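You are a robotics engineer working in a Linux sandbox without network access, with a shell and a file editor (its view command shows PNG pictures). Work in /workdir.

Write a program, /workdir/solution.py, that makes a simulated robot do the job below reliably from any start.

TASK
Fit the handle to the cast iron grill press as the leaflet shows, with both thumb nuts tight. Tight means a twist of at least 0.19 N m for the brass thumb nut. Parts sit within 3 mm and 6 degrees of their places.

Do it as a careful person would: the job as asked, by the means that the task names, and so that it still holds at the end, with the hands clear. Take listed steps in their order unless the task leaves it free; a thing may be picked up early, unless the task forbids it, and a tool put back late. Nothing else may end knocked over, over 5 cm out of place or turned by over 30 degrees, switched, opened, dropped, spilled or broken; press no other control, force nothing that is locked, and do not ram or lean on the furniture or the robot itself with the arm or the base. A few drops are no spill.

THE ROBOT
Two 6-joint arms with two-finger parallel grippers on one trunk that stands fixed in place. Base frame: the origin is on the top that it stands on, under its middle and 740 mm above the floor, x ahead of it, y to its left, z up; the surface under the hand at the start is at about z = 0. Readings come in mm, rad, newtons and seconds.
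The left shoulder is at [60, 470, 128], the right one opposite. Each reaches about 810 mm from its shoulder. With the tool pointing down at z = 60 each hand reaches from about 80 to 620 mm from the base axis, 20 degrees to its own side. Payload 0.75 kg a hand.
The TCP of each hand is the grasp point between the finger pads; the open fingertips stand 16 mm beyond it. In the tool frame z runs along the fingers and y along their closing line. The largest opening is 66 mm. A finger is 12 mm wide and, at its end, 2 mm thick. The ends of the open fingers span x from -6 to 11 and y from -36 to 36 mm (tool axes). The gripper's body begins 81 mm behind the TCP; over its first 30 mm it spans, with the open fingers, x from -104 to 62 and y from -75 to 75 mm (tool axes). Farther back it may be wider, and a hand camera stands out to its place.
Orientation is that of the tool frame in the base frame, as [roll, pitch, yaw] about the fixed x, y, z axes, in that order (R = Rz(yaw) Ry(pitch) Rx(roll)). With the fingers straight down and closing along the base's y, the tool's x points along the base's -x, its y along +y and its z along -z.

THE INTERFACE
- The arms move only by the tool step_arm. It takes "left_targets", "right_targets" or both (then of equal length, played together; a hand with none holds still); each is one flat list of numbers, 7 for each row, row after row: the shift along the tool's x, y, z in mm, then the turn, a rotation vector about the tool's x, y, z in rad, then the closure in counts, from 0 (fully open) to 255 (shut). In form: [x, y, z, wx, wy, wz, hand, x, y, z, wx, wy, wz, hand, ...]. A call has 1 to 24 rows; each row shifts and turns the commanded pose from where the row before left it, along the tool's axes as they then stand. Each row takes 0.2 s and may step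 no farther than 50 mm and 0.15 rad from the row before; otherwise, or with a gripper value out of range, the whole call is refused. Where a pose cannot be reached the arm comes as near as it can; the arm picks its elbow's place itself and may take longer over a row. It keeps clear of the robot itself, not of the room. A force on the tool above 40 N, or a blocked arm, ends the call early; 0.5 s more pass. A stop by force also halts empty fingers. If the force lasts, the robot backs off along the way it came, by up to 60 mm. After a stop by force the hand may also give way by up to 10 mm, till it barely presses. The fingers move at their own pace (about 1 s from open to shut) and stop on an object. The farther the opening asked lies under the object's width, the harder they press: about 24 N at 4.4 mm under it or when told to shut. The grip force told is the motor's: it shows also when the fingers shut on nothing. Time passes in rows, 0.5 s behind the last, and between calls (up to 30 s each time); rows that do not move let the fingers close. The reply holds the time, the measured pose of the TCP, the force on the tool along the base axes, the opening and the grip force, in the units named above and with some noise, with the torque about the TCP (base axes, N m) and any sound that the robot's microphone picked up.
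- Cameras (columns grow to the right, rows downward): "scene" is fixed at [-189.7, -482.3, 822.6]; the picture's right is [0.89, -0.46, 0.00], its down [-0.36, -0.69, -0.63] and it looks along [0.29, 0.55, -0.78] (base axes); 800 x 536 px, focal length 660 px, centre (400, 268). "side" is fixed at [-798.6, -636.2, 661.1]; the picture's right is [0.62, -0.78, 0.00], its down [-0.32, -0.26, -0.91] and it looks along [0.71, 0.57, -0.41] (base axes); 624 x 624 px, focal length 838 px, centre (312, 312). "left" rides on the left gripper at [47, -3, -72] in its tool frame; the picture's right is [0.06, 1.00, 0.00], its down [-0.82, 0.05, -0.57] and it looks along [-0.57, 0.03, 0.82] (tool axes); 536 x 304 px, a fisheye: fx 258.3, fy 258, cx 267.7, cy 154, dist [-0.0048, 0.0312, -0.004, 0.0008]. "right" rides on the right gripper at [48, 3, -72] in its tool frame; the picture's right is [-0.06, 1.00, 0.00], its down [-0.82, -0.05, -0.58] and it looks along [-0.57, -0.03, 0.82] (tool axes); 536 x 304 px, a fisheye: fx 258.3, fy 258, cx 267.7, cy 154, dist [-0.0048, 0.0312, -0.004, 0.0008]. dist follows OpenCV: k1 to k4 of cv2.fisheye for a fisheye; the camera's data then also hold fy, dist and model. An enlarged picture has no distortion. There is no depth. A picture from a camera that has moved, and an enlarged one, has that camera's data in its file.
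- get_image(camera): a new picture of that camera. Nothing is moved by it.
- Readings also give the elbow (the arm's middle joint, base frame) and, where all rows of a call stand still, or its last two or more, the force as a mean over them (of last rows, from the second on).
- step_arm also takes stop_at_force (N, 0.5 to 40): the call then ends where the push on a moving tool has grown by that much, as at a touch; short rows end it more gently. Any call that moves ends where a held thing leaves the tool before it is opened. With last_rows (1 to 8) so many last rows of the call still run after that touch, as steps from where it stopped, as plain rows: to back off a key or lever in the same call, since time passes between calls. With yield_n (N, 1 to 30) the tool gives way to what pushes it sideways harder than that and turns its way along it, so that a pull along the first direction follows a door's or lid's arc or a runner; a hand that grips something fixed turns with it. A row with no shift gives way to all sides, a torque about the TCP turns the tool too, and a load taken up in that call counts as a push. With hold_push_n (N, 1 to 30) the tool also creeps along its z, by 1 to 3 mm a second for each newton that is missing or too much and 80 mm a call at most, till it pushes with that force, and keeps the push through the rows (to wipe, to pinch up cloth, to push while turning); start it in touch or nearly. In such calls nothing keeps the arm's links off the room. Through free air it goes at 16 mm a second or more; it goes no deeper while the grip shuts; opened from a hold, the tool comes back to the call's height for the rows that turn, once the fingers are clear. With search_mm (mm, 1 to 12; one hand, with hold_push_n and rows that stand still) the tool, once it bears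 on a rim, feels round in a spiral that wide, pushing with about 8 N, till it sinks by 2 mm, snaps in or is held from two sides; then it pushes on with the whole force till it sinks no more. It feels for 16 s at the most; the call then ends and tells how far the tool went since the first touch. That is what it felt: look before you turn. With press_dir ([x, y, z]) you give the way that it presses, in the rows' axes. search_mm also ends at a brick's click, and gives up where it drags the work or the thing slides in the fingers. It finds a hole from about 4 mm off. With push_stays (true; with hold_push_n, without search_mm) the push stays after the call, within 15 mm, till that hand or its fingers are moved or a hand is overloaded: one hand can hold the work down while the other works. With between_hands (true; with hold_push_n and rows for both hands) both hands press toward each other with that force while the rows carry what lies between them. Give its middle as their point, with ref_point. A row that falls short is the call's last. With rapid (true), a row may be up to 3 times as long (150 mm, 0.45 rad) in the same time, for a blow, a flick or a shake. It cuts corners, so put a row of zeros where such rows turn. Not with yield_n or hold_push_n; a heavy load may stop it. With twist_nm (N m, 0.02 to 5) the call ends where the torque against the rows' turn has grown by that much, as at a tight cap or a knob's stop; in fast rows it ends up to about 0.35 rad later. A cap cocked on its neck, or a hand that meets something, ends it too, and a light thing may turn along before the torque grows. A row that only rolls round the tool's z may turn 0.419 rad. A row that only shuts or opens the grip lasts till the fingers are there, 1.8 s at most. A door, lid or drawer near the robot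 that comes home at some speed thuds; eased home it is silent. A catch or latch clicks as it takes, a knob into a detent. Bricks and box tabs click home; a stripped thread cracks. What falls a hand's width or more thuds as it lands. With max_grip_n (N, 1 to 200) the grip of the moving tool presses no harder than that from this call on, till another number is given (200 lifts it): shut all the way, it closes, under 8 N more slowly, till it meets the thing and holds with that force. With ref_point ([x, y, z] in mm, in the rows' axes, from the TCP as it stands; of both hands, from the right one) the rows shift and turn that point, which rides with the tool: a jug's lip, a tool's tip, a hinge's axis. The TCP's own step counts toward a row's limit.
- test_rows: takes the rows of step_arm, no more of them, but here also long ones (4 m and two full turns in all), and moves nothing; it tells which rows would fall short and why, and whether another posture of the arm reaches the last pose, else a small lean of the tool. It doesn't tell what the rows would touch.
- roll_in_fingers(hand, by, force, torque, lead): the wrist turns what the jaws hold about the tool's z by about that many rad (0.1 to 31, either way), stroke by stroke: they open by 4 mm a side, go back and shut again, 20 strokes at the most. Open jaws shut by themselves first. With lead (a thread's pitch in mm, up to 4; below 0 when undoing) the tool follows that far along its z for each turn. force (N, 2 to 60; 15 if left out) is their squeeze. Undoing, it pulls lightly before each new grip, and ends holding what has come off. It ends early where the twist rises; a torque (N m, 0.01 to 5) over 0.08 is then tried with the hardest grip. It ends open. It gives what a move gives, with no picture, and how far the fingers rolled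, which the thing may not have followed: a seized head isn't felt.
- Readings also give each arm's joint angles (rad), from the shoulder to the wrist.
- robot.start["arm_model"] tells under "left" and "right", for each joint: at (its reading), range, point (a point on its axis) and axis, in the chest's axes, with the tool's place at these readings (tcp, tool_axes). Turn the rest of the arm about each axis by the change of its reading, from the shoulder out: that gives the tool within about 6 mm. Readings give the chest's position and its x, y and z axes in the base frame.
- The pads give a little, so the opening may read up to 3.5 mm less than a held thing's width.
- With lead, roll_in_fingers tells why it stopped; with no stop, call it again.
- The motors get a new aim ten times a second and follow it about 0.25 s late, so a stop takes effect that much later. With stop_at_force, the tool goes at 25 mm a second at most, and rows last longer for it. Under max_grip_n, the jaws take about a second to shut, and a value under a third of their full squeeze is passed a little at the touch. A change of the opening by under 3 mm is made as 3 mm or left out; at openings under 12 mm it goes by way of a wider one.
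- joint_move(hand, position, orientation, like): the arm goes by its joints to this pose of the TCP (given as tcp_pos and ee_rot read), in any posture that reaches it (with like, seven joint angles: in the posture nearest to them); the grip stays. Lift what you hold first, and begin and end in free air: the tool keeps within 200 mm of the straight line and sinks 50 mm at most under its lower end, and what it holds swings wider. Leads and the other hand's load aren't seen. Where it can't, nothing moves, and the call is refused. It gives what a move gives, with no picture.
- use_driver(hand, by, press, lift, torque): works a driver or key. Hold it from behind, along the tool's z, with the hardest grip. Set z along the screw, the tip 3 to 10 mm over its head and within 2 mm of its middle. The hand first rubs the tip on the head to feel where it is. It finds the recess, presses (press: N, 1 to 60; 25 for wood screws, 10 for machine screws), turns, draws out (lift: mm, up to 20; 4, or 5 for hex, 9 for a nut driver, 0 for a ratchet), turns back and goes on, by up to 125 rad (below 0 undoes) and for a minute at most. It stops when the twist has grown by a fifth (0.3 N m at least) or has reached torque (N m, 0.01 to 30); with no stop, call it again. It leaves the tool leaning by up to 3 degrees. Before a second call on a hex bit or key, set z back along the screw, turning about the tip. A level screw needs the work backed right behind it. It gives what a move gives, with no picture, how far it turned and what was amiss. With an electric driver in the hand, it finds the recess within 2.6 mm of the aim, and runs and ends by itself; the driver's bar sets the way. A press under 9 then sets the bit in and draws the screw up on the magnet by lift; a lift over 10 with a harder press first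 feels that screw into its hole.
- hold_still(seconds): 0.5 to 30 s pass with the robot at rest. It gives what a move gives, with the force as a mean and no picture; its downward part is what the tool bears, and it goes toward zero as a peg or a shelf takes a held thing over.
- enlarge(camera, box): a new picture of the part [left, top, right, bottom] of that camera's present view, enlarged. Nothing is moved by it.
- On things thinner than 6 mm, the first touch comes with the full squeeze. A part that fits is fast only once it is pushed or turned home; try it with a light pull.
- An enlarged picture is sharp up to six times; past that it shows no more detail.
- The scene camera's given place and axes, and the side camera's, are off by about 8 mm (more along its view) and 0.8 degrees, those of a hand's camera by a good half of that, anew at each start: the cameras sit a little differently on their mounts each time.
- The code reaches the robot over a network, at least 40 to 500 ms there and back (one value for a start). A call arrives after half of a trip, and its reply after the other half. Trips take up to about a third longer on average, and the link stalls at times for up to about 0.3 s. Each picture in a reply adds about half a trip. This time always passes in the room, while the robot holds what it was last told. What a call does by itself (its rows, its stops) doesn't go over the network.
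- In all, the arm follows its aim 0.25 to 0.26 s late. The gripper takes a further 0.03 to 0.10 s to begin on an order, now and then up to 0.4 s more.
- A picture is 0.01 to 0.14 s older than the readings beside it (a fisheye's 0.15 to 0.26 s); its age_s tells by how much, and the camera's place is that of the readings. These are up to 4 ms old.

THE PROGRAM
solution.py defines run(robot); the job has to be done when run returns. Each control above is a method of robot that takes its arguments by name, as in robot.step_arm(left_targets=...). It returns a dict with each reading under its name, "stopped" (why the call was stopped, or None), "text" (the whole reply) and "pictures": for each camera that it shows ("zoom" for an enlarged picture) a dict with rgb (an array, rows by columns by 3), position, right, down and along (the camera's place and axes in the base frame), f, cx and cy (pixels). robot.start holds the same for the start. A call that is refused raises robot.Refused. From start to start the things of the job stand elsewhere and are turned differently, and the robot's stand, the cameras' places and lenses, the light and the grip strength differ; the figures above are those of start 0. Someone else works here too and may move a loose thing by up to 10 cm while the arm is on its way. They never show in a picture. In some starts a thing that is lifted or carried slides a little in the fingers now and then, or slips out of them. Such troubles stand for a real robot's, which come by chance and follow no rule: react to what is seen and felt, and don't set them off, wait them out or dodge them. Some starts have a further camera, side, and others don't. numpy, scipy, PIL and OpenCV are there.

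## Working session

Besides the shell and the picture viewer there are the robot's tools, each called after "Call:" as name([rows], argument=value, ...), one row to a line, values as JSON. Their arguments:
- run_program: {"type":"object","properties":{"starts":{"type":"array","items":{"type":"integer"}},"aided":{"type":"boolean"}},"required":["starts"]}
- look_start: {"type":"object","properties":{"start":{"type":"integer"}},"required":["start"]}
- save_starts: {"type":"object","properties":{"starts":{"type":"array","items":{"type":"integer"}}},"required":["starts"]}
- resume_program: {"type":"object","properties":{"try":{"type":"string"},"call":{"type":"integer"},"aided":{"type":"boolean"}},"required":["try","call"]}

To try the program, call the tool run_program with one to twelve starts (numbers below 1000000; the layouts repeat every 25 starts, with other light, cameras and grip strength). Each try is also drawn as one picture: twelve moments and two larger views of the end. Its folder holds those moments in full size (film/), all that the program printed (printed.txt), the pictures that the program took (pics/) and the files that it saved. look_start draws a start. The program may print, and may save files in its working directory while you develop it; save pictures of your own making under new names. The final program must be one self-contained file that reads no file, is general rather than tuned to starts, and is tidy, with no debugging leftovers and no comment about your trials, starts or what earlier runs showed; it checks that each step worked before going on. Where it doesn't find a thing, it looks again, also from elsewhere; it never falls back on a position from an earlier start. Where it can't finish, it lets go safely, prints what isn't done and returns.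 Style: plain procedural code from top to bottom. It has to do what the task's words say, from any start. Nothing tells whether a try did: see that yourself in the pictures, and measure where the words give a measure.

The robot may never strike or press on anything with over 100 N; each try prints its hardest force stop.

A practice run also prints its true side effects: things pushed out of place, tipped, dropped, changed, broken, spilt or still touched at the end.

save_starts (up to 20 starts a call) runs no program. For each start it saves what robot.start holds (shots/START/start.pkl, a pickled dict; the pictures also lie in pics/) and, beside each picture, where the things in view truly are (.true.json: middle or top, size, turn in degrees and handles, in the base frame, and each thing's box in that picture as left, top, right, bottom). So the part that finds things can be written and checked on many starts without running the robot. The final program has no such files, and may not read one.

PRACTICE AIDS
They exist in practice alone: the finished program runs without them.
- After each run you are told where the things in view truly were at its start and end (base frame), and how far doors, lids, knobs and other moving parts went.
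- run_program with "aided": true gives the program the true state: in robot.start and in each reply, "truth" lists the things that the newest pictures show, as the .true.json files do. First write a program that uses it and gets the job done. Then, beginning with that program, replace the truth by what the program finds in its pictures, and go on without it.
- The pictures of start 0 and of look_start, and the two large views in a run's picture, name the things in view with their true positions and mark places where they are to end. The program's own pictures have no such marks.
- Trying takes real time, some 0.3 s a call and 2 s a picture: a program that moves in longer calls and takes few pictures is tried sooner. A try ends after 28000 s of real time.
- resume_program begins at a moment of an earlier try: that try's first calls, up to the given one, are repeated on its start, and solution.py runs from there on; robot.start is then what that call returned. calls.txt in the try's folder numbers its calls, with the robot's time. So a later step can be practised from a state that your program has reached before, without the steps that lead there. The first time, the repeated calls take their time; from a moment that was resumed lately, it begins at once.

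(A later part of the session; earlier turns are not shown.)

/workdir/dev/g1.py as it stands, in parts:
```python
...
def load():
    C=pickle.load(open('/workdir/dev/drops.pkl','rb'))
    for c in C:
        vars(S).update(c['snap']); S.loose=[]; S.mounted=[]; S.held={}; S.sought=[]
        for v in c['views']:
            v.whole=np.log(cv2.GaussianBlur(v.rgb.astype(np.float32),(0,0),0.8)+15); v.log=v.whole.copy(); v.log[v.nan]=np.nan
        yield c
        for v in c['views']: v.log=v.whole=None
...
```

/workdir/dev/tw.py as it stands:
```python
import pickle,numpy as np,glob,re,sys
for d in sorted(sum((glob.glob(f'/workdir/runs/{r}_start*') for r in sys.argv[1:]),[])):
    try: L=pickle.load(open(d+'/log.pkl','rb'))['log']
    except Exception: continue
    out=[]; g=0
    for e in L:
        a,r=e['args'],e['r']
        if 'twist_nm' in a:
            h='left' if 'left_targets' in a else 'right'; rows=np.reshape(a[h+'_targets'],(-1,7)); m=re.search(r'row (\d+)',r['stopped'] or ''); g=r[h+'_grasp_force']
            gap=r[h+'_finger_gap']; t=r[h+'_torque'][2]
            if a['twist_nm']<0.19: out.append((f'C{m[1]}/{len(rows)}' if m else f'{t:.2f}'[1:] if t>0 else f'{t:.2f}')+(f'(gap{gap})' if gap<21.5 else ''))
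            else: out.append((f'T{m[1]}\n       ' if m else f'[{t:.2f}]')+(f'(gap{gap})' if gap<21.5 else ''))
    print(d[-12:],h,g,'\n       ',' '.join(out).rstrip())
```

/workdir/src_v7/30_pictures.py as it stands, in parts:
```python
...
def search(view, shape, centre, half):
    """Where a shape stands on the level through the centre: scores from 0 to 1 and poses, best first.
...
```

```bash
cd /workdir; python3 dev/tw.py 032; grep -n -E "MISHAP|screw|TIGHT|took|on nut|CHECK" runs/032_start815/notes.txt | cut -c1-200 | tail -120; cat dev/e13.py
```

```text
032_start815 right 21.8 
        .09 .11 .08 .08 .12 .14 C20/24 [0.20] [0.21] [0.24] [0.26] T3
        .09 .07 .08 .08 .08 .07 C19/24 [0.26] [0.02](gap19.6) C3/24 [0.11](gap21.0) [0.27](gap21.4) C3/24 [0.24] [0.21](gap21.4) [0.19](gap21.4) [0.23](gap21.3) [0.23](gap21.4) [0.14](gap21.0) C2/24 [0.16] [0.15](gap20.8) [0.11] [0.23](gap20.6) C3/24 [0.14] [0.11](gap20.8) [0.17](gap20.2) C3/24 C3/24 [0.10](gap21.4) [0.07] [0.15] [0.17] T6
170:[309 542s]    on nut [ 0.15  0.55 79.51] 0.92 110
171:[311 545s]   took [ 0.15 -0.55  0.6   0.06 -0.02  0.1 ] 22.9
173:[315 554s]    on nut [ 0.55  0.22 78.43] 0.9 107
174:[316 555s]   took [ 0.06 -0.59 -0.17  0.19 -0.04 -0.06] 22.9
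176:[321 565s]    on nut [ 0.68  0.34 77.52] 0.95 113
177:[322 567s]   took [-0.19 -1.21 -1.17  0.13  0.14 -0.09] 22.5
179:[327 576s]    on nut [ 0.47  0.14 76.49] 0.86 102
180:[329 579s]   took [ 0.63 -0.43  0.43  0.66 -0.05  0.85] 22.1
183:[334 589s]    on nut [ 0.11  0.29 75.74] 0.91 108
184:[339 596s]   took [ 0.66 -0.25 -0.64  0.58 -0.08  2.78] 22.6
186:[344 605s]    on nut [ 0.5  -0.09 74.94] 0.89 106
187:[346 608s]   took [ 0.26 -0.64 -0.26  0.63  0.02  3.14] 22.3
189:[350 622s]    on nut [ 0.04  0.12 74.01] 0.87 103
190:[351 623s]   took [ 0.55 -0.45 -0.07  0.63 -0.07 -0.53] 22.1
192:[356 634s]    on nut [ 0.06 -1.36 73.53] 0.8 95
193:[357 636s]   took [ 0.29  0.17  0.13  0.73 -0.28 -0.05] 22.1
195:[361 642s]    on nut [ 0.3  -0.64 73.44] 0.74 88
196:[363 645s]   took [-0.38 -0.36  0.07  0.72  0.26  1.3 ] 22.1
197:[367 651s]    on nut [ 0.01 -0.4  73.47] 0.81 96
198:[369 654s]   took [-0.09 -0.17 -0.1   0.73  0.63  0.36] 22.1
199:[373 661s]    on nut [ 0.13 -0.   73.52] 0.89 106
200:[378 668s]   took [-0.34  0.01 -0.75  0.67  0.09  3.19] 22.1
202:[382 674s]    on nut [-0.1   0.36 73.55] 0.83 99
203:[385 679s]   took [ 0.07 -0.   -0.6   0.71  0.65  4.26] 22.1
204:[386 680s] TIGHT 0.1995
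205:[388 684s] CHECKPOINT t1 call 388
208:[396 697s]    on nut [-0.2  -0.5  80.06] 0.86 97
209:[396 697s] screw left -1 [-0.  0.]
211:[404 708s]    on nut [ 0.63 -0.47 79.76] 0.86 102
212:[409 716s]   took [ 0.22  0.7   0.53  0.51 -0.08 -2.93] 22.1
214:[414 725s]    on nut [ 0.15  0.33 78.89] 0.87 104
215:[415 727s]   took [ 0.09  0.7  -1.35  0.51 -0.05  0.06] 22.1
217:[420 736s]    on nut [ 0.47  0.33 78.24] 0.94 112
218:[422 740s]   took [-0.13 -0.09  0.14  0.4  -0.2  -1.77] 22.2
220:[426 748s]    on nut [-0.01  0.35 77.26] 0.87 104
221:[430 754s]   took [ 0.15 -1.05 -0.48  0.1  -0.25 -0.85] 22.6
223:[435 762s]    on nut [ 0.09  0.08 76.37] 0.88 105
224:[440 770s]   took [-0.01  1.27 -0.12  0.38 -0.43 -0.32] 22.5
226:[445 778s]    on nut [ 1.02  0.89 75.25] 0.82 98
227:[450 785s]   took [-0.2   0.53  0.89  0.76 -0.62 -5.18] 22.2
229:[454 798s]    on nut [ 0.78  0.95 74.76] 0.88 105
230:[457 803s]   took [ 0.3   0.5  -1.07  0.83 -0.78 -1.34] 22.5
232:[462 815s]    on nut [ 0.56 -0.08 73.95] 0.82 93
233:[464 818s]   took [-0.15  0.28  0.22  0.24  0.27 -2.83] 22.9
235:[468 825s]    on nut [ 1.1   0.28 73.84] 0.83 99
236:[470 828s]   took [ 0.49  0.12 -0.37  0.54  0.35 -2.33] 22.8
237:[471 832s] MISHAP a nut has rolled out of the fingers
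240:[479 841s]    on nut [ 0.28 -0.43 74.66] 0.89 101
241:[479 841s] screw left -1 [-0.  0.]
242:[483 847s]    on nut [ 0.57  0.17 73.94] 0.86 102
243:[485 851s]   took [ 0.43 -0.44  0.22 -0.35 -0.02  0.28] 22.9
245:[490 855s]    on nut [ 0.19 -1.11 74.09] 0.8 95
246:[494 861s]   took [ 0.31 -0.27 -0.78 -0.34 -0.01 -2.24] 22.3
248:[498 868s]    on nut [ 1.63  2.81 73.84] 0.84 100
249:[502 873s]   took [-0.39 -0.63 -1.16  0.32 -0.01 -6.18] 22.1
251:[506 879s]    on nut [ 1.89  3.31 73.93] 0.47 56
252:[506 879s] MISHAP a nut is not where it was
254:[513 888s]    on nut [-0.04  0.02 74.69] 0.86 98
255:[513 888s] screw left -1 [-0.  0.]
257:[518 896s]    on nut [ 0.59  0.19 74.01] 0.92 110
258:[519 898s]   took [-0.05 -1.18  0.07  0.05  0.02 -0.25] 22.6
260:[524 903s]    on nut [-0.26 -0.5  73.81] 0.78 93
261:[525 905s]   took [-0.57  0.03  0.33  0.16  0.2   0.16] 22.5
262:[529 911s]    on nut [ 0.58  0.98 73.81] 0.83 91
263:[533 917s]   took [-0.45 -0.68 -0.53  0.43  0.92 -6.45] 22.1
265:[537 923s]    on nut [ 1.03  1.72 73.87] 0.76 91
266:[541 929s]   took [-0.22 -0.23 -0.09  0.98  0.8  -8.04] 22.1
268:[545 936s]    on nut [ 0.84  1.52 73.95] 0.82 98
269:[549 941s]   took [ 0.39 -0.48 -0.36  0.86 -0.24 -2.76] 22.1
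271:[553 948s]    on nut [ 0.93  2.31 73.86] 0.84 100
272:[556 953s]   took [ 0.27 -0.69 -1.24 -0.57  0.44 -1.9 ] 22.1
274:[560 960s]    on nut [ 0.45  2.83 73.84] 0.79 93
275:[565 967s]   took [ 0.61 -0.79 -0.72 -0.67 -0.19  5.71] 22.5
276:[566 972s] MISHAP a nut did not take the twist asked for
281:[580 992s]    on nut [ 0.09  0.16 73.56] 0.78 89
282:[580 992s] screw left -1 [-0.  0.]
284:[586 1001s]    on nut [ 0.64  0.73 72.71] 0.87 104
285:[588 1004s]   took [ 0.27 -0.45  0.71  0.24  0.01 -0.62] 22.1
286:[593 1009s]    on nut [-0.36 -0.8  73.35] 0.7 82
287:[595 1012s]   took [-0.42 -0.41 -0.17  0.35 -0.04 -4.97] 22.2
288:[599 1019s]    on nut [ 0.12 -0.27 73.37] 0.67 80
289:[603 1025s]   took [ 0.61 -0.06  0.78  0.49  0.14 -7.74] 22.3
291:[607 1032s]    on nut [-0.05  0.22 73.27] 0.64 76
292:[611 1038s]   took [-0.13 -0.39  0.74  0.33  1.17 -6.56] 22.3
294:[615 1045s]    on nut [-0.33  0.08 73.33] 0.66 79
295:[617 1048s]   took [ 0.74 -0.46  1.49  0.66 -0.09 -2.4 ] 22.1
296:[618 1053s] MISHAP a nut has rolled out of the fingers
299:[626 1062s]    on nut [-0.71  0.2  72.74] 0.81 92
300:[626 1062s] screw left -1 [-0.  0.]
302:[631 1070s]    on nut [-0.26  0.73 71.99] 0.82 97
303:[632 1072s]   took [ 0.26 -1.1   0.41 -0.21  0.06 -0.08] 22.1
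304:[637 1076s]    on nut [-0.6  -0.97 73.37] 0.61 73
305:[641 1082s]   took [-0.05 -0.41  1.01  0.03 -0.1  -2.06] 22.2
307:[646 1089s]    on nut [-0.04 -0.43 73.73] 0.51 59
308:[651 1096s]   took [-0.32 -0.25  0.69  0.06  0.5  -4.  ] 22.3
310:[656 1104s]    on nut [ 0.28  0.62 73.59] 0.59 70
311:[660 1110s]   took [-0.28 -0.71 -0.16  0.1   1.17 -2.09] 22.2
312:[661 1115s] MISHAP a nut has rolled out of the fingers
315:[669 1124s]    on nut [-0.26  0.88 72.67] 0.88 100
316:[669 1124s] screw left -1 [-0.  0.]
318:[674 1132s]    on nut [ 0.03  1.7  71.95] 0.84 100
319:[679 1139s]   took [ 0.44  1.51  0.19  0.46 -0.1   1.76] 22.1
321:[684 1144s]    on nut [ 0.13 -0.8  73.72] 0.46 52
322:[684 1144s] MISHAP a nut is not where it was
326:[693 1160s]    on nut [-0.01 -0.   74.2 ] 0.88 100
327:[693 1160s] screw right -1 [-0.  0.]
329:[699 1169s]    on nut [ 0.09  0.19 73.43] 0.88 100
330:[702 1174s]   took [ 0.16 -0.45  0.33 -0.44  0.09 -1.66] 22.6
331:[707 1180s]    on nut [ 0.4  -0.8  73.61] 0.75 90
332:[709 1183s]   took [-0.03 -0.28  0.29 -0.47 -0.29  2.4 ] 22.2
334:[714 1189s]    on nut [ 0.56  0.12 73.66] 0.79 94
335:[716 1193s]   took [ 0.2  -0.18  0.17 -0.18  0.26 -0.57] 22.3
336:[720 1200s]    on nut [ 0.2   0.13 73.51] 0.76 91
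337:[723 1205s]   took [-0.55 -0.16  0.04 -0.19  1.1   0.48] 22.5
338:[727 1212s]    on nut [ 0.09 -0.22 73.64] 0.81 96
339:[732 1219s]   took [-0.27  0.1   0.02 -0.51  0.08 -0.45] 22.6
341:[736 1227s]    on nut [ 0.04  0.19 73.51] 0.82 98
342:[739 1231s]   took [ 0.21 -0.03  0.28 -0.46  0.75 -0.03] 22.5
343:[740 1234s] TIGHT 0.1995
344:[742 1237s] CHECKPOINT t2 call 742
_persist=persist; _begin=begin; ALL=list(STEPS)
def persist(step,*a):
    import traceback
    try: _persist(step,*a)
    except Unfinished: raise
    except Exception:
        note(traceback.format_exc()); save(); raise
    for k,s in enumerate(ALL):
        if s[1] is step and s[2:]==a: S.next=k+1; checkpoint('prep reach s1 s2 h n1 n2 t1 t2'.split()[k])
    if step is park: save()
def begin(robot):
    if 'arm_model' in robot.start and robot.start['time_s']<1: return _begin(robot)
    restore(robot); del STEPS[:S.next]
```

```bash
cd /workdir; grep -l -i "twist_nm\|roll_in" dev/*.py; cat > dev/tw2.py <<'E'
import pickle,numpy as np,glob,re,sys
from scipy.spatial.transform import Rotation as R
np.set_printoptions(precision=2,suppress=True,linewidth=200)
L=pickle.load(open(sys.argv[1]+'/log.pkl','rb'))['log']
lo=int(sys.argv[2]) if sys.argv[2:] else 0; hi=int(sys.argv[3]) if sys.argv[3:] else 9999
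for i,e in enumerate(L):
    a,r=e['args'],e['r']
    if not lo<=e['n']<=hi: continue
    if 'truth' in r and e['name']=='enlarge':
        print('      ',e['n'],[(t['name'][-5:],t['centre'],t['yaw']) for t in r['truth'] if 'thumb' in t['name'] or 'plate' in t['name']])
    if 'twist_nm' in a:
        h='left' if 'left_targets' in a else 'right'; rows=np.reshape(a[h+'_targets'],(-1,7)); m=re.search(r'row (\d+)',r['stopped'] or ''); p=L[i-1]['r']
        dq=np.array(r[h+'_joint angles'])-p[h+'_joint angles']
        print(e['n'],h,'lim %.3f'%a['twist_nm'],'by %.2f'%rows[:,5].sum(),'stop',m and m[1],'dq6 %.3f'%dq[6],'gap',p[h+'_finger_gap'],r[h+'_finger_gap'],'F',r[h+'_grasp_force'],'T0',np.array(p[h+'_torque']),'T',np.array(r[h+'_torque']),'f0',np.array(p[h+'_force']),'f',np.array(r[h+'_force']),'dp',np.array(r[h+'_tcp_pos'])-p[h+'_tcp_pos'])
E
python3 dev/tw2.py runs/032_start815 330 580
```

```text
dev/e10.py
dev/e11.py
dev/e9.py
dev/mock.py
dev/scr.py
dev/tw.py
330 right lim 0.140 by 5.60 stop None dq6 5.587 gap 22.1 22.1 F 21.6 T0 [ 0.06 -0.01  0.02] T [-0.02  0.13  0.08] f0 [-0.4 -0.5  0.2] f [0.1 0.6 0.3] dp [ 0.  -0.1 -0.4]
       333 [('plate', [169.0, -78.0, 44.0], -96.0), ('b nut', [164.0, -126.0, 84.0], 164.0), ('b nut', [175.0, -30.0, 87.0], -63.0)]
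       334 [('plate', [169.0, -78.0, 44.0], -96.0), ('b nut', [164.0, -126.0, 84.0], 164.0), ('b nut', [175.0, -30.0, 87.0], -63.0)]
340 right lim 0.140 by 5.60 stop None dq6 5.589 gap 22.6 22.2 F 21.7 T0 [ 0.   -0.01 -0.02] T [0.13 0.01 0.12] f0 [ 0.2 -0.4 -0.3] f [-0.4 -1.9  0.2] dp [-0.1  0.  -0.3]
       343 [('plate', [169.0, -78.0, 44.0], -96.0), ('b nut', [164.0, -126.0, 83.0], -160.0), ('b nut', [175.0, -30.0, 87.0], -63.0)]
       344 [('plate', [169.0, -78.0, 44.0], -96.0), ('b nut', [164.0, -126.0, 83.0], -160.0), ('b nut', [175.0, -30.0, 87.0], -63.0)]
347 right lim 0.110 by 5.60 stop None dq6 5.583 gap 22.3 22.1 F 21.8 T0 [-0.06  0.05  0.01] T [-0.06 -0.02  0.14] f0 [1.8 3.4 0.1] f [0.5 2.5 0.1] dp [-0.3  0.2 -0.4]
       350 [('plate', [169.0, -78.0, 44.0], -96.0), ('b nut', [164.0, -126.0, 82.0], -125.0), ('b nut', [175.0, -30.0, 87.0], -63.0)]
352 right lim 0.110 by 5.60 stop 20 dq6 4.391 gap 22.1 22.1 F 22.1 T0 [ 0.11 -0.12 -0.06] T [-0.01  0.03 -0.22] f0 [0.2 0.3 0. ] f [0.4 1.2 1.1] dp [ 0.  -0.6 -0.4]
       356 [('plate', [169.0, -78.0, 44.0], -96.0), ('b nut', [164.0, -126.0, 81.0], -18.0), ('b nut', [175.0, -30.0, 87.0], -63.0)]
358 right lim 0.237 by 0.50 stop None dq6 0.488 gap 22.1 21.6 F 22.1 T0 [ 0.11 -0.01  0.04] T [0.08 0.   0.2 ] f0 [ 0.3 -0.8  0.5] f [-1.9  1.2  0.2] dp [-4.1  1.6  0.1]
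       361 [('plate', [169.0, -78.0, 44.0], -96.0), ('b nut', [164.0, -126.0, 81.0], -21.0), ('b nut', [175.0, -30.0, 87.0], -63.0)]
364 right lim 0.237 by 0.50 stop None dq6 0.487 gap 22.1 21.6 F 22.2 T0 [-0.05  0.09  0.03] T [0.06 0.   0.21] f0 [0.3 1.5 1.8] f [-1.5  1.1  1. ] dp [-4.3  1.4 -0.1]
       367 [('plate', [169.0, -78.0, 44.0], -96.0), ('b nut', [164.0, -126.0, 81.0], -22.0), ('b nut', [175.0, -31.0, 87.0], -63.0)]
370 right lim 0.218 by 0.50 stop None dq6 0.484 gap 22.1 21.6 F 21.8 T0 [-0.15 -0.03 -0.03] T [ 0.07 -0.03  0.24] f0 [1.  2.3 1.9] f [-1.   1.3 -0.2] dp [-4.1  1.3 -0.2]
       373 [('plate', [170.0, -78.0, 44.0], -96.0), ('b nut', [164.0, -126.0, 81.0], -23.0), ('b nut', [175.0, -31.0, 87.0], -63.0)]
379 right lim 0.218 by 0.50 stop None dq6 0.487 gap 22.1 21.6 F 21.9 T0 [ 0.13 -0.03 -0.01] T [-0.07  0.02  0.26] f0 [ 0.4  0.  -0.1] f [-1.7  1.7 -0.3] dp [-4.3  1.7 -0.3]
       382 [('plate', [170.0, -78.0, 44.0], -96.0), ('b nut', [164.0, -126.0, 81.0], -24.0), ('b nut', [175.0, -31.0, 87.0], -63.0)]
386 right lim 0.200 by 0.50 stop 3 dq6 0.042 gap 22.1 22.2 F 22.0 T0 [-0.08  0.04  0.01] T [-0.05  0.07 -0.14] f0 [ 1.2  3.3 -0.2] f [0.2 2.3 3.1] dp [-0.4  0.   0. ]
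       396 [('plate', [170.0, -78.0, 44.0], -96.0), ('b nut', [164.0, -126.0, 81.0], -24.0), ('b nut', [175.0, -31.0, 87.0], -63.0)]
       404 [('plate', [170.0, -78.0, 44.0], -96.0), ('b nut', [164.0, -126.0, 81.0], -24.0), ('b nut', [175.0, -31.0, 87.0], -63.0)]
410 left lim 0.140 by 5.60 stop None dq6 -5.584 gap 22.1 22.1 F 21.5 T0 [ 0.03  0.03 -0.01] T [0.03 0.12 0.09] f0 [ 0.2 -2.   0.4] f [ 0.6 -2.3  0.3] dp [ 1.7  0.4 -0.6]
       413 [('plate', [170.0, -78.0, 44.0], -96.0), ('b nut', [165.0, -126.0, 81.0], -24.0), ('b nut', [175.0, -30.0, 87.0], -20.0)]
       414 [('plate', [170.0, -78.0, 44.0], -96.0), ('b nut', [165.0, -126.0, 81.0], -24.0), ('b nut', [175.0, -30.0, 87.0], -20.0)]
416 left lim 0.140 by 5.60 stop None dq6 -5.584 gap 22.1 22.1 F 21.3 T0 [ 0.09  0.1  -0.01] T [0.14 0.08 0.07] f0 [ 0.9 -5.3  2.2] f [ 0.5 -1.5 -0.6] dp [ 1.1  0.4 -0.6]
       419 [('plate', [170.0, -78.0, 44.0], -96.0), ('b nut', [165.0, -126.0, 81.0], -24.0), ('b nut', [175.0, -31.0, 86.0], 19.0)]
       420 [('plate', [170.0, -78.0, 44.0], -96.0), ('b nut', [165.0, -126.0, 81.0], -24.0), ('b nut', [175.0, -31.0, 86.0], 19.0)]
423 left lim 0.140 by 5.60 stop None dq6 -5.590 gap 22.2 22.1 F 21.7 T0 [-0.07 -0.01  0.06] T [ 0.15 -0.07  0.08] f0 [-1.5  1.4 -0.2] f [ 0.5 -0.7 -0.4] dp [ 1.   0.2 -0.7]
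       426 [('plate', [170.0, -79.0, 44.0], -96.0), ('b nut', [165.0, -126.0, 81.0], -24.0), ('b nut', [175.0, -31.0, 85.0], 57.0)]
431 left lim 0.140 by 5.60 stop None dq6 -5.588 gap 22.6 22.5 F 22.2 T0 [-0.05 -0.03  0.07] T [-0.02 -0.01  0.08] f0 [-0.8  1.7  0.1] f [-0.6  2.7  0.7] dp [ 0.   0.  -0.5]
       434 [('plate', [170.0, -79.0, 44.0], -96.0), ('b nut', [165.0, -126.0, 81.0], -24.0), ('b nut', [175.0, -31.0, 84.0], 95.0)]
       435 [('plate', [170.0, -79.0, 44.0], -96.0), ('b nut', [165.0, -126.0, 81.0], -24.0), ('b nut', [175.0, -31.0, 84.0], 95.0)]
441 left lim 0.140 by 5.60 stop None dq6 -5.588 gap 22.5 22.3 F 21.8 T0 [-0.11 -0.01  0.02] T [-0.08 -0.03  0.08] f0 [-1.7  1.3  0.1] f [-1.4  0.7 -0.4] dp [ 2.  -0.2 -0.6]
       444 [('plate', [170.0, -79.0, 44.0], -97.0), ('b nut', [165.0, -127.0, 81.0], -24.0), ('b nut', [176.0, -32.0, 83.0], 131.0)]
       445 [('plate', [170.0, -79.0, 44.0], -97.0), ('b nut', [165.0, -127.0, 81.0], -24.0), ('b nut', [176.0, -32.0, 83.0], 131.0)]
451 left lim 0.110 by 5.60 stop None dq6 -5.586 gap 22.2 22.1 F 22.4 T0 [-0.13 -0.03 -0.04] T [0.1  0.12 0.07] f0 [-1.  -0.3  0. ] f [-1.2  0.8  0.1] dp [ 1.2  0.  -0.4]
       454 [('plate', [171.0, -80.0, 44.0], -97.0), ('b nut', [165.0, -127.0, 81.0], -25.0), ('b nut', [176.0, -32.0, 82.0], 168.0)]
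458 left lim 0.110 by 5.60 stop 19 dq6 -4.129 gap 22.5 22.1 F 21.9 T0 [ 0.09 -0.05 -0.09] T [-0.04 -0.05 -0.17] f0 [ 0.5 -3.7  1.5] f [-0.1  0.5  1. ] dp [ 1.9  1.9 -0.5]
       462 [('plate', [171.0, -80.0, 44.0], -97.0), ('b nut', [165.0, -128.0, 81.0], -25.0), ('b nut', [177.0, -33.0, 81.0], -76.0)]
465 left lim 0.237 by 0.50 stop None dq6 -0.485 gap 22.9 22.1 F 22.0 T0 [ 0.15  0.11 -0.15] T [-0.02  0.05  0.26] f0 [ 0.5 -1.5 -0.1] f [-2.2  4.7 -0.4] dp [-1.4  0.7  0. ]
       468 [('plate', [171.0, -81.0, 44.0], -97.0), ('b nut', [165.0, -129.0, 81.0], -25.0), ('b nut', [177.0, -33.0, 81.0], -77.0)]
471 left lim 0.237 by 0.50 stop None dq6 -0.490 gap 22.8 19.6 F 22.1 T0 [0.2  0.07 0.05] T [-0.04  0.06  0.02] f0 [ 0.3 -0.7  0.5] f [-2.1  2.5 -0.4] dp [-4.2  1.   0. ]
       479 [('plate', [173.0, -83.0, 44.0], -98.0), ('b nut', [166.0, -130.0, 81.0], -26.0), ('b nut', [180.0, -35.0, 81.0], -79.0)]
       483 [('plate', [173.0, -83.0, 44.0], -98.0), ('b nut', [166.0, -130.0, 81.0], -26.0), ('b nut', [180.0, -35.0, 81.0], -79.0)]
486 left lim 0.110 by 5.60 stop 3 dq6 -0.483 gap 22.9 22.1 F 22.1 T0 [0.08 0.06 0.05] T [-0.17 -0.03 -0.11] f0 [ 0.2 -2.4  0.5] f [-1.7  5.   0.1] dp [-0.9 -1.7  0.3]
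       490 [('plate', [173.0, -83.0, 44.0], -98.0), ('b nut', [166.0, -130.0, 81.0], -26.0), ('b nut', [180.0, -35.0, 81.0], -83.0)]
495 left lim 0.237 by 0.50 stop None dq6 -0.489 gap 22.3 21.0 F 21.7 T0 [0.13 0.04 0.07] T [0.07 0.02 0.11] f0 [ 0.2 -2.1 -0.8] f [-0.6 -1.1  1.5] dp [-2.5  0.3  0.3]
       498 [('plate', [175.0, -84.0, 44.0], -99.0), ('b nut', [167.0, -132.0, 81.0], -27.0), ('b nut', [183.0, -37.0, 81.0], -85.0)]
503 left lim 0.237 by 0.50 stop None dq6 -0.487 gap 22.1 21.4 F 22.0 T0 [ 0.01  0.07 -0.05] T [-0.06  0.15  0.27] f0 [-1.6  5.  -0.6] f [-2.4  2.1  0.3] dp [-3.  -0.4  0.1]
       506 [('plate', [176.0, -86.0, 44.0], -100.0), ('b nut', [168.0, -133.0, 81.0], -28.0), ('b nut', [185.0, -39.0, 81.0], -86.0)]
       513 [('plate', [176.0, -86.0, 44.0], -100.0), ('b nut', [168.0, -133.0, 81.0], -28.0), ('b nut', [185.0, -39.0, 81.0], -86.0)]
       518 [('plate', [176.0, -86.0, 44.0], -100.0), ('b nut', [168.0, -133.0, 81.0], -28.0), ('b nut', [185.0, -39.0, 81.0], -86.0)]
520 left lim 0.110 by 5.60 stop 3 dq6 -0.518 gap 22.6 22.1 F 22.2 T0 [-0.09 -0.01 -0.04] T [ 0.04 -0.01 -0.16] f0 [-0.7  2.8  0.2] f [1.1 0.2 0.8] dp [-0.1 -0.1  0. ]
       524 [('plate', [176.0, -86.0, 44.0], -100.0), ('b nut', [168.0, -133.0, 81.0], -28.0), ('b nut', [185.0, -39.0, 81.0], -87.0)]
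526 left lim 0.237 by 0.50 stop None dq6 -0.487 gap 22.5 21.8 F 21.3 T0 [0.16 0.09 0.16] T [-0.12  0.06  0.24] f0 [ 1.3 -4.8  0.7] f [-3.5  6.1 -0.5] dp [-4.3  1.   0. ]
       529 [('plate', [177.0, -86.0, 44.0], -101.0), ('b nut', [168.0, -134.0, 81.0], -29.0), ('b nut', [186.0, -39.0, 81.0], -88.0)]
534 left lim 0.237 by 0.50 stop None dq6 -0.490 gap 22.1 21.4 F 22.1 T0 [0.03 0.04 0.01] T [ 0.02 -0.06  0.21] f0 [-0.1  1.8 -2. ] f [-0.3 -0.8  2.2] dp [-3.9  0.   0. ]
       537 [('plate', [178.0, -87.0, 44.0], -102.0), ('b nut', [168.0, -134.0, 81.0], -29.0), ('b nut', [188.0, -40.0, 81.0], -89.0)]
542 left lim 0.218 by 0.50 stop None dq6 -0.489 gap 22.1 21.4 F 22.2 T0 [ 0.03 -0.02  0.02] T [-0.02 -0.02  0.19] f0 [ 0.3  0.6 -0.3] f [-2.7  5.   0.8] dp [-4.3  1.1  0.1]
       545 [('plate', [178.0, -87.0, 44.0], -102.0), ('b nut', [168.0, -134.0, 81.0], -29.0), ('b nut', [188.0, -40.0, 81.0], -90.0)]
550 left lim 0.218 by 0.50 stop None dq6 -0.492 gap 22.1 21.3 F 22.1 T0 [ 0.07 -0.03  0.07] T [0.24 0.07 0.23] f0 [-1.   2.6  0.2] f [ 1.  -5.   5.6] dp [-3.5  0.7  0. ]
       553 [('plate', [179.0, -88.0, 44.0], -103.0), ('b nut', [169.0, -135.0, 81.0], -30.0), ('b nut', [190.0, -42.0, 81.0], -92.0)]
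557 left lim 0.200 by 0.50 stop None dq6 -0.489 gap 22.1 21.4 F 22.6 T0 [-0.18 -0.03  0.  ] T [-0.15  0.    0.23] f0 [-1.3  4.4 -0.3] f [-0.6  2.6 -0.9] dp [-3.3  0.8  0. ]
       560 [('plate', [180.0, -89.0, 44.0], -103.0), ('b nut', [169.0, -135.0, 81.0], -31.0), ('b nut', [191.0, -42.0, 81.0], -93.0)]
566 left lim 0.200 by 0.50 stop None dq6 -0.491 gap 22.5 21.0 F 22.1 T0 [-0.11 -0.03  0.1 ] T [ 0.04 -0.05  0.14] f0 [-1.6  3.9 -0.1] f [ 0.3 -2.5  3.4] dp [-3.2  1.4  0.1]
       580 [('plate', [181.0, -89.0, 44.0], -104.0), ('b nut', [170.0, -136.0, 81.0], -32.0), ('b nut', [193.0, -43.0, 81.0], -94.0)]
```

```bash
cd /workdir; for f in dev/e9.py dev/e10.py dev/e11.py dev/scr.py; do echo "== $f"; cat $f | cut -c1-240; done; ls runs | sed 's/_start.*//' | sort | uniq -c | tr '\n' ' '
```

```text
== dev/e9.py
def nut_seen(hand,stud,z):
    view=take_close(hand,seat(stud,z+15)[:3,3],30)
    fit=fit_part(view,view.whole,NUT,inverse(camera_pose(view))@seat(stud,z),(2,2,3,2,2,.01),4)
    note('   nut seen',(seat(stud,z)@fit.change)[:3,3]-seat(stud,0)[:3,3],fit.x[3:5],round(fit.share,2),[(t['centre'],t['yaw'],t['tilt']) for t in getattr(S,'truth',[]) if t['name'] in('brass thumb nut','grill press plate')])
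def state(hand,stud):
    T=tool_now(hand); note('   tool',apply(T,[0,0,22])-seat(stud,0)[:3,3],np.degrees(T[:2,2]),'q6',round(joints_now(hand)[5],2),S.reply[hand+'_force'],S.reply[hand+'_torque'],finger_gap(hand),S.reply[hand+'_grasp_force'])
def run(robot):
    import traceback
    try:
        restore(robot); hand='right'
        tool=bring_over(hand,1,74); part=S.held[hand]; note(part.pose[:3,3]); checkpoint('over')
        nudge(hand,tool(STUD_TOP-3),part.pose[:3,3],fine(NUT)); state(hand,1); nut_seen(hand,1,85); checkpoint('on')
        S.held.pop(hand); z=85
        for by in (3,6,12,25,25,25,10):
            r=call('roll_in_fingers',hand=hand,by=by,lead=1,torque=0.25); z-=by/6.28; state(hand,1); nut_seen(hand,1,max(z,74))
    except Exception: note(traceback.format_exc()); print(traceback.format_exc()[-400:])
    save()
== dev/e10.py
def nut_seen(hand,stud,z):
    view=take_close(hand,seat(stud,z+15)[:3,3],30)
    fit=fit_part(view,view.whole,NUT,inverse(camera_pose(view))@seat(stud,z),(2,2,3,2,2,.01),4)
    p=(seat(stud,z)@fit.change)[:3,3]-seat(stud,0)[:3,3]
    note('   nut seen',p,fit.x[3:5],round(fit.share,2),[(t['centre'],t['yaw'],t['tilt']) for t in getattr(S,'truth',[]) if t['name'] in('brass thumb nut','grill press plate') and t['centre'][2]>30])
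    return p[2]
def state(hand,stud,tag=''):
    T=tool_now(hand); note('   tool',tag,apply(T,[0,0,16])-seat(stud,0)[:3,3],np.degrees(T[:2,2]),'q6',round(joints_now(hand)[5],3),'lead',round(np.degrees(turn_vector(read_pose(hand)[:3,:3].T@S.command[hand][:3,:3])[2]),2),S.reply[hand+'_f
def roll(hand,by,pace=0.41,still=0,**options):
    count=int(abs(by)/pace)+1
    r=call('step_arm',**{hand+'_targets':[0,0,0,0,0,by/count,S.grip[hand]]*count+[0,0,0,0,0,0,S.grip[hand]]*still},**options)
    S.command[hand]=read_pose(hand) if r['stopped'] else S.command[hand]@pose(rotation=turn([0,0,by]))
    return not r['stopped']
def centre(hand,stud,z):
    T=tool_now(hand); target=pose(seat(stud,z+16)[:3,3],pointing(yaw_and_lean(T)[0]))
    return settle(hand,target,[0,0,12],tolerances(0.7,1,1.2,5),tries=4)
def run(robot):
    import traceback
    try:
        restore(robot); hand='right'
        S.held.pop(hand); set_fingers(hand,33); state(hand,1); z=nut_seen(hand,1,82)
        roll(hand,-2.8-joints_now(hand)[5]); state(hand,1,'back')
        for k in range(12):
            note('centre',centre(hand,1,max(z+2,78))); state(hand,1,'centred')
            set_fingers(hand,0); state(hand,1,'shut')
            if z<75.2: break
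            ok=roll(hand,5.6,twist_nm=0.15); state(hand,1,'turned')
            set_fingers(hand,33); roll(hand,-2.8-joints_now(hand)[5]); state(hand,1,'back'); z=nut_seen(hand,1,z-0.9)
            if not ok: break
        checkpoint('near')
        for k in range(2):
            for j in range(2):
                ok=roll(hand,2.75,pace=0.125,twist_nm=0.1); state(hand,1,'slow')
                if not ok: break
            if not ok: break
            set_fingers(hand,33); roll(hand,-2.8-joints_now(hand)[5]); centre(hand,1,78); set_fingers(hand,0)
        nut_seen(hand,1,74); checkpoint('seated')
        for k in range(14):
            if joints_now(hand)[5]>2.95: break
            roll(hand,0.04,still=2); state(hand,1,'step'); nut_seen(hand,1,74)
        set_fingers(hand,33); state(hand,1,'open'); nut_seen(hand,1,74)
    except Exception: note(traceback.format_exc()); print(traceback.format_exc()[-400:])
    save()
== dev/e11.py
def run(robot):
    import traceback
    try:
        restore(robot); hand='right'
        for z,pace,tq in ((78,.04,.15),(78,.04,.2),(78,.04,.25),(78,.04,.3),(78,.04,.35),(78,.1,.35),(75.5,.04,.35),(75.5,.04,.45),(81,.04,.35)):
            set_fingers(hand,33); pin(hand); roll(hand,0.3-joints_now(hand)[5]); centre(hand,1,z); set_fingers(hand,0); state(hand,1,'shut'); nut_seen(hand,1,74)
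            ok=roll(hand,0.6,pace=pace,twist_nm=tq); state(hand,1,'%s %s %s'%(z,pace,tq)); nut_seen(hand,1,74)
        set_fingers(hand,33); state(hand,1,'open'); nut_seen(hand,1,74)
    except Exception: note(traceback.format_exc()); print(traceback.format_exc()[-400:])
    save()
== dev/scr.py
import sys; sys.path.insert(0,'/workdir/dev')
from ck import *
run=sys.argv[1]; a,b=int(sys.argv[2]),int(sys.argv[3]); L=pickle.load(open(f'/workdir/runs/{run}/log.pkl','rb'))
for e in L['log'][a:b]:
    k=e['args']
    if 'twist_nm' in k:
        h='left' if 'left_targets' in k else 'right'; rows=np.reshape(k[h+'_targets'],(-1,7)); r=e['r']; pr=L['log'][e['n']-2]['last']
        p=[(t['centre'][:2],t['yaw']) for t in r.get('truth',[]) if 'plate' in t['name']]
        t=[l for l in r['text'].split('\n') if 'stopped' in l]
        print(e['n'],h[0],'tw',round(k['twist_nm'],2),'rows',len(rows),'q6',pr[h+'_joint angles'][6],'->',r[h+'_joint angles'][6],'T',r[h+'_torque'][2],'F',r[h+'_force'],'grip',r[h+'_grasp_force'],'gap',pr[h+'_finger_gap'],r[h+'_finger_gap'
      1 003       1 004       1 005       1 006       1 007       2 008       1 009       2 010       2 011       3 012      12 013       2 014       2 015       1 016       1 017       1 018       1 019       1 020       6 021       1 022      12 023      12 024       8 025      12 026       1 027       4 028      12 029      12 030      12 031       1 032 
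```

```bash
cd /workdir; for d in $(ls -d runs/0[01]*); do if grep -q "twist_nm\|roll_in" $d/solution.py 2>/dev/null; then echo $d $(wc -l < $d/calls.txt) $(grep -c roll_in $d/calls.txt); fi; done | head -60; python3 - <<'E'
import pickle
L=pickle.load(open('runs/032_start815/log.pkl','rb'))['log']
for n in (352,386,358):
    print(L[n-1]['r']['text']); print()
print([t for t in L[355]['r']['truth'] if 'thumb' in t['name']])
E
```

```text
runs/018_start12 227 7
runs/019_start12 290 0
time_s: 630.8
left_tcp_pos: [237.3, 402.6, 253.2]
left_ee_rot: [-3.016, 0.0, -3.138]
left_force: [-0.3, -0.2, 0.4]
left_torque: [-0.03, 0.01, -0.03]
left_finger_gap: 39.1
left_grasp_force: 0.1
left_joint angles: [0.236, -0.581, 0.0, 2.019, 0.122, 1.674, 0.251]
left_elbow: [-52.1, 496.9, 411.7]
right_tcp_pos: [168.8, -127.7, 94.3]
right_ee_rot: [-3.116, 0.035, 2.848]
right_force: [0.4, 1.2, 1.1]
right_torque: [-0.01, 0.03, -0.22]
right_finger_gap: 22.1
right_grasp_force: 22.1
right_joint angles: [1.283, 0.11, 0.0, 1.892, -0.037, 1.166, 1.59]
right_elbow: [86.0, -382.1, 419.9]
right joints allow a turn about the tool's z of: [1.396, -4.538]
chest position: [-0.0, 0.1, 127.9]
chest axes: [[1.0, 0.0, 0.0], [0.0, 1.0, 0.0], [0.0, 0.0, 1.0]]
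stopped in row 20 (right hand): the torque grew by the amount asked; the commanded pose is now the measured one

time_s: 680.0
left_tcp_pos: [237.3, 402.6, 253.2]
left_ee_rot: [-3.016, 0.0, -3.138]
left_force: [0.1, -0.1, -0.2]
left_torque: [-0.01, -0.02, -0.02]
left_finger_gap: 39.1
left_grasp_force: 0.1
left_joint angles: [0.236, -0.581, 0.0, 2.019, 0.122, 1.674, 0.251]
left_elbow: [-52.1, 496.9, 411.7]
right_tcp_pos: [167.9, -127.5, 95.3]
right_ee_rot: [-3.101, 0.028, -2.979]
right_force: [0.2, 2.3, 3.1]
right_torque: [-0.05, 0.07, -0.14]
right_finger_gap: 22.2
right_grasp_force: 22.0
right_joint angles: [1.288, 0.106, 0.0, 1.894, -0.045, 1.166, 1.145]
right_elbow: [85.0, -382.1, 420.2]
right joints allow a turn about the tool's z of: [1.92, -4.189]
chest position: [-0.0, 0.1, 127.9]
chest axes: [[1.0, 0.0, 0.0], [0.0, 1.0, 0.0], [0.0, 0.0, 1.0]]
stopped in row 3 (right hand): the torque grew by the amount asked; the commanded pose is now the measured one

time_s: 639.7
left_tcp_pos: [237.3, 402.6, 253.2]
left_ee_rot: [-3.016, 0.0, -3.138]
left_force: [0.1, 0.1, -0.8]
left_torque: [0.0, -0.04, -0.04]
left_finger_gap: 39.1
left_grasp_force: 0.0
left_joint angles: [0.236, -0.581, 0.0, 2.019, 0.122, 1.674, 0.251]
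left_elbow: [-52.1, 496.9, 411.7]
right_tcp_pos: [163.6, -126.0, 94.6]
right_ee_rot: [-3.114, 0.024, 2.948]
right_force: [-1.9, 1.2, 0.2]
right_torque: [0.08, 0.0, 0.2]
right_finger_gap: 21.6
right_grasp_force: 22.1
right_joint angles: [1.293, 0.11, 0.0, 1.894, -0.028, 1.164, 1.497]
right_elbow: [84.8, -382.1, 420.2]
right joints allow a turn about the tool's z of: [1.396, -4.538]
chest position: [-0.0, 0.1, 127.9]
chest axes: [[1.0, 0.0, 0.0], [0.0, 1.0, 0.0], [0.0, 0.0, 1.0]]

[{'name': 'brass thumb nut', 'centre': [164.0, -126.0, 81.0], 'size': [24.0, 23.0, 15.0], 'yaw': -18.0, 'tilt': 0, 'foot_top_z': [74.0, 89.0]}, {'name': 'brass thumb nut', 'centre': [175.0, -30.0, 87.0], 'size': [24.0, 23.0, 15.0], 'yaw': -63.0, 'tilt': 0, 'foot_top_z': [80.0, 95.0]}]
```

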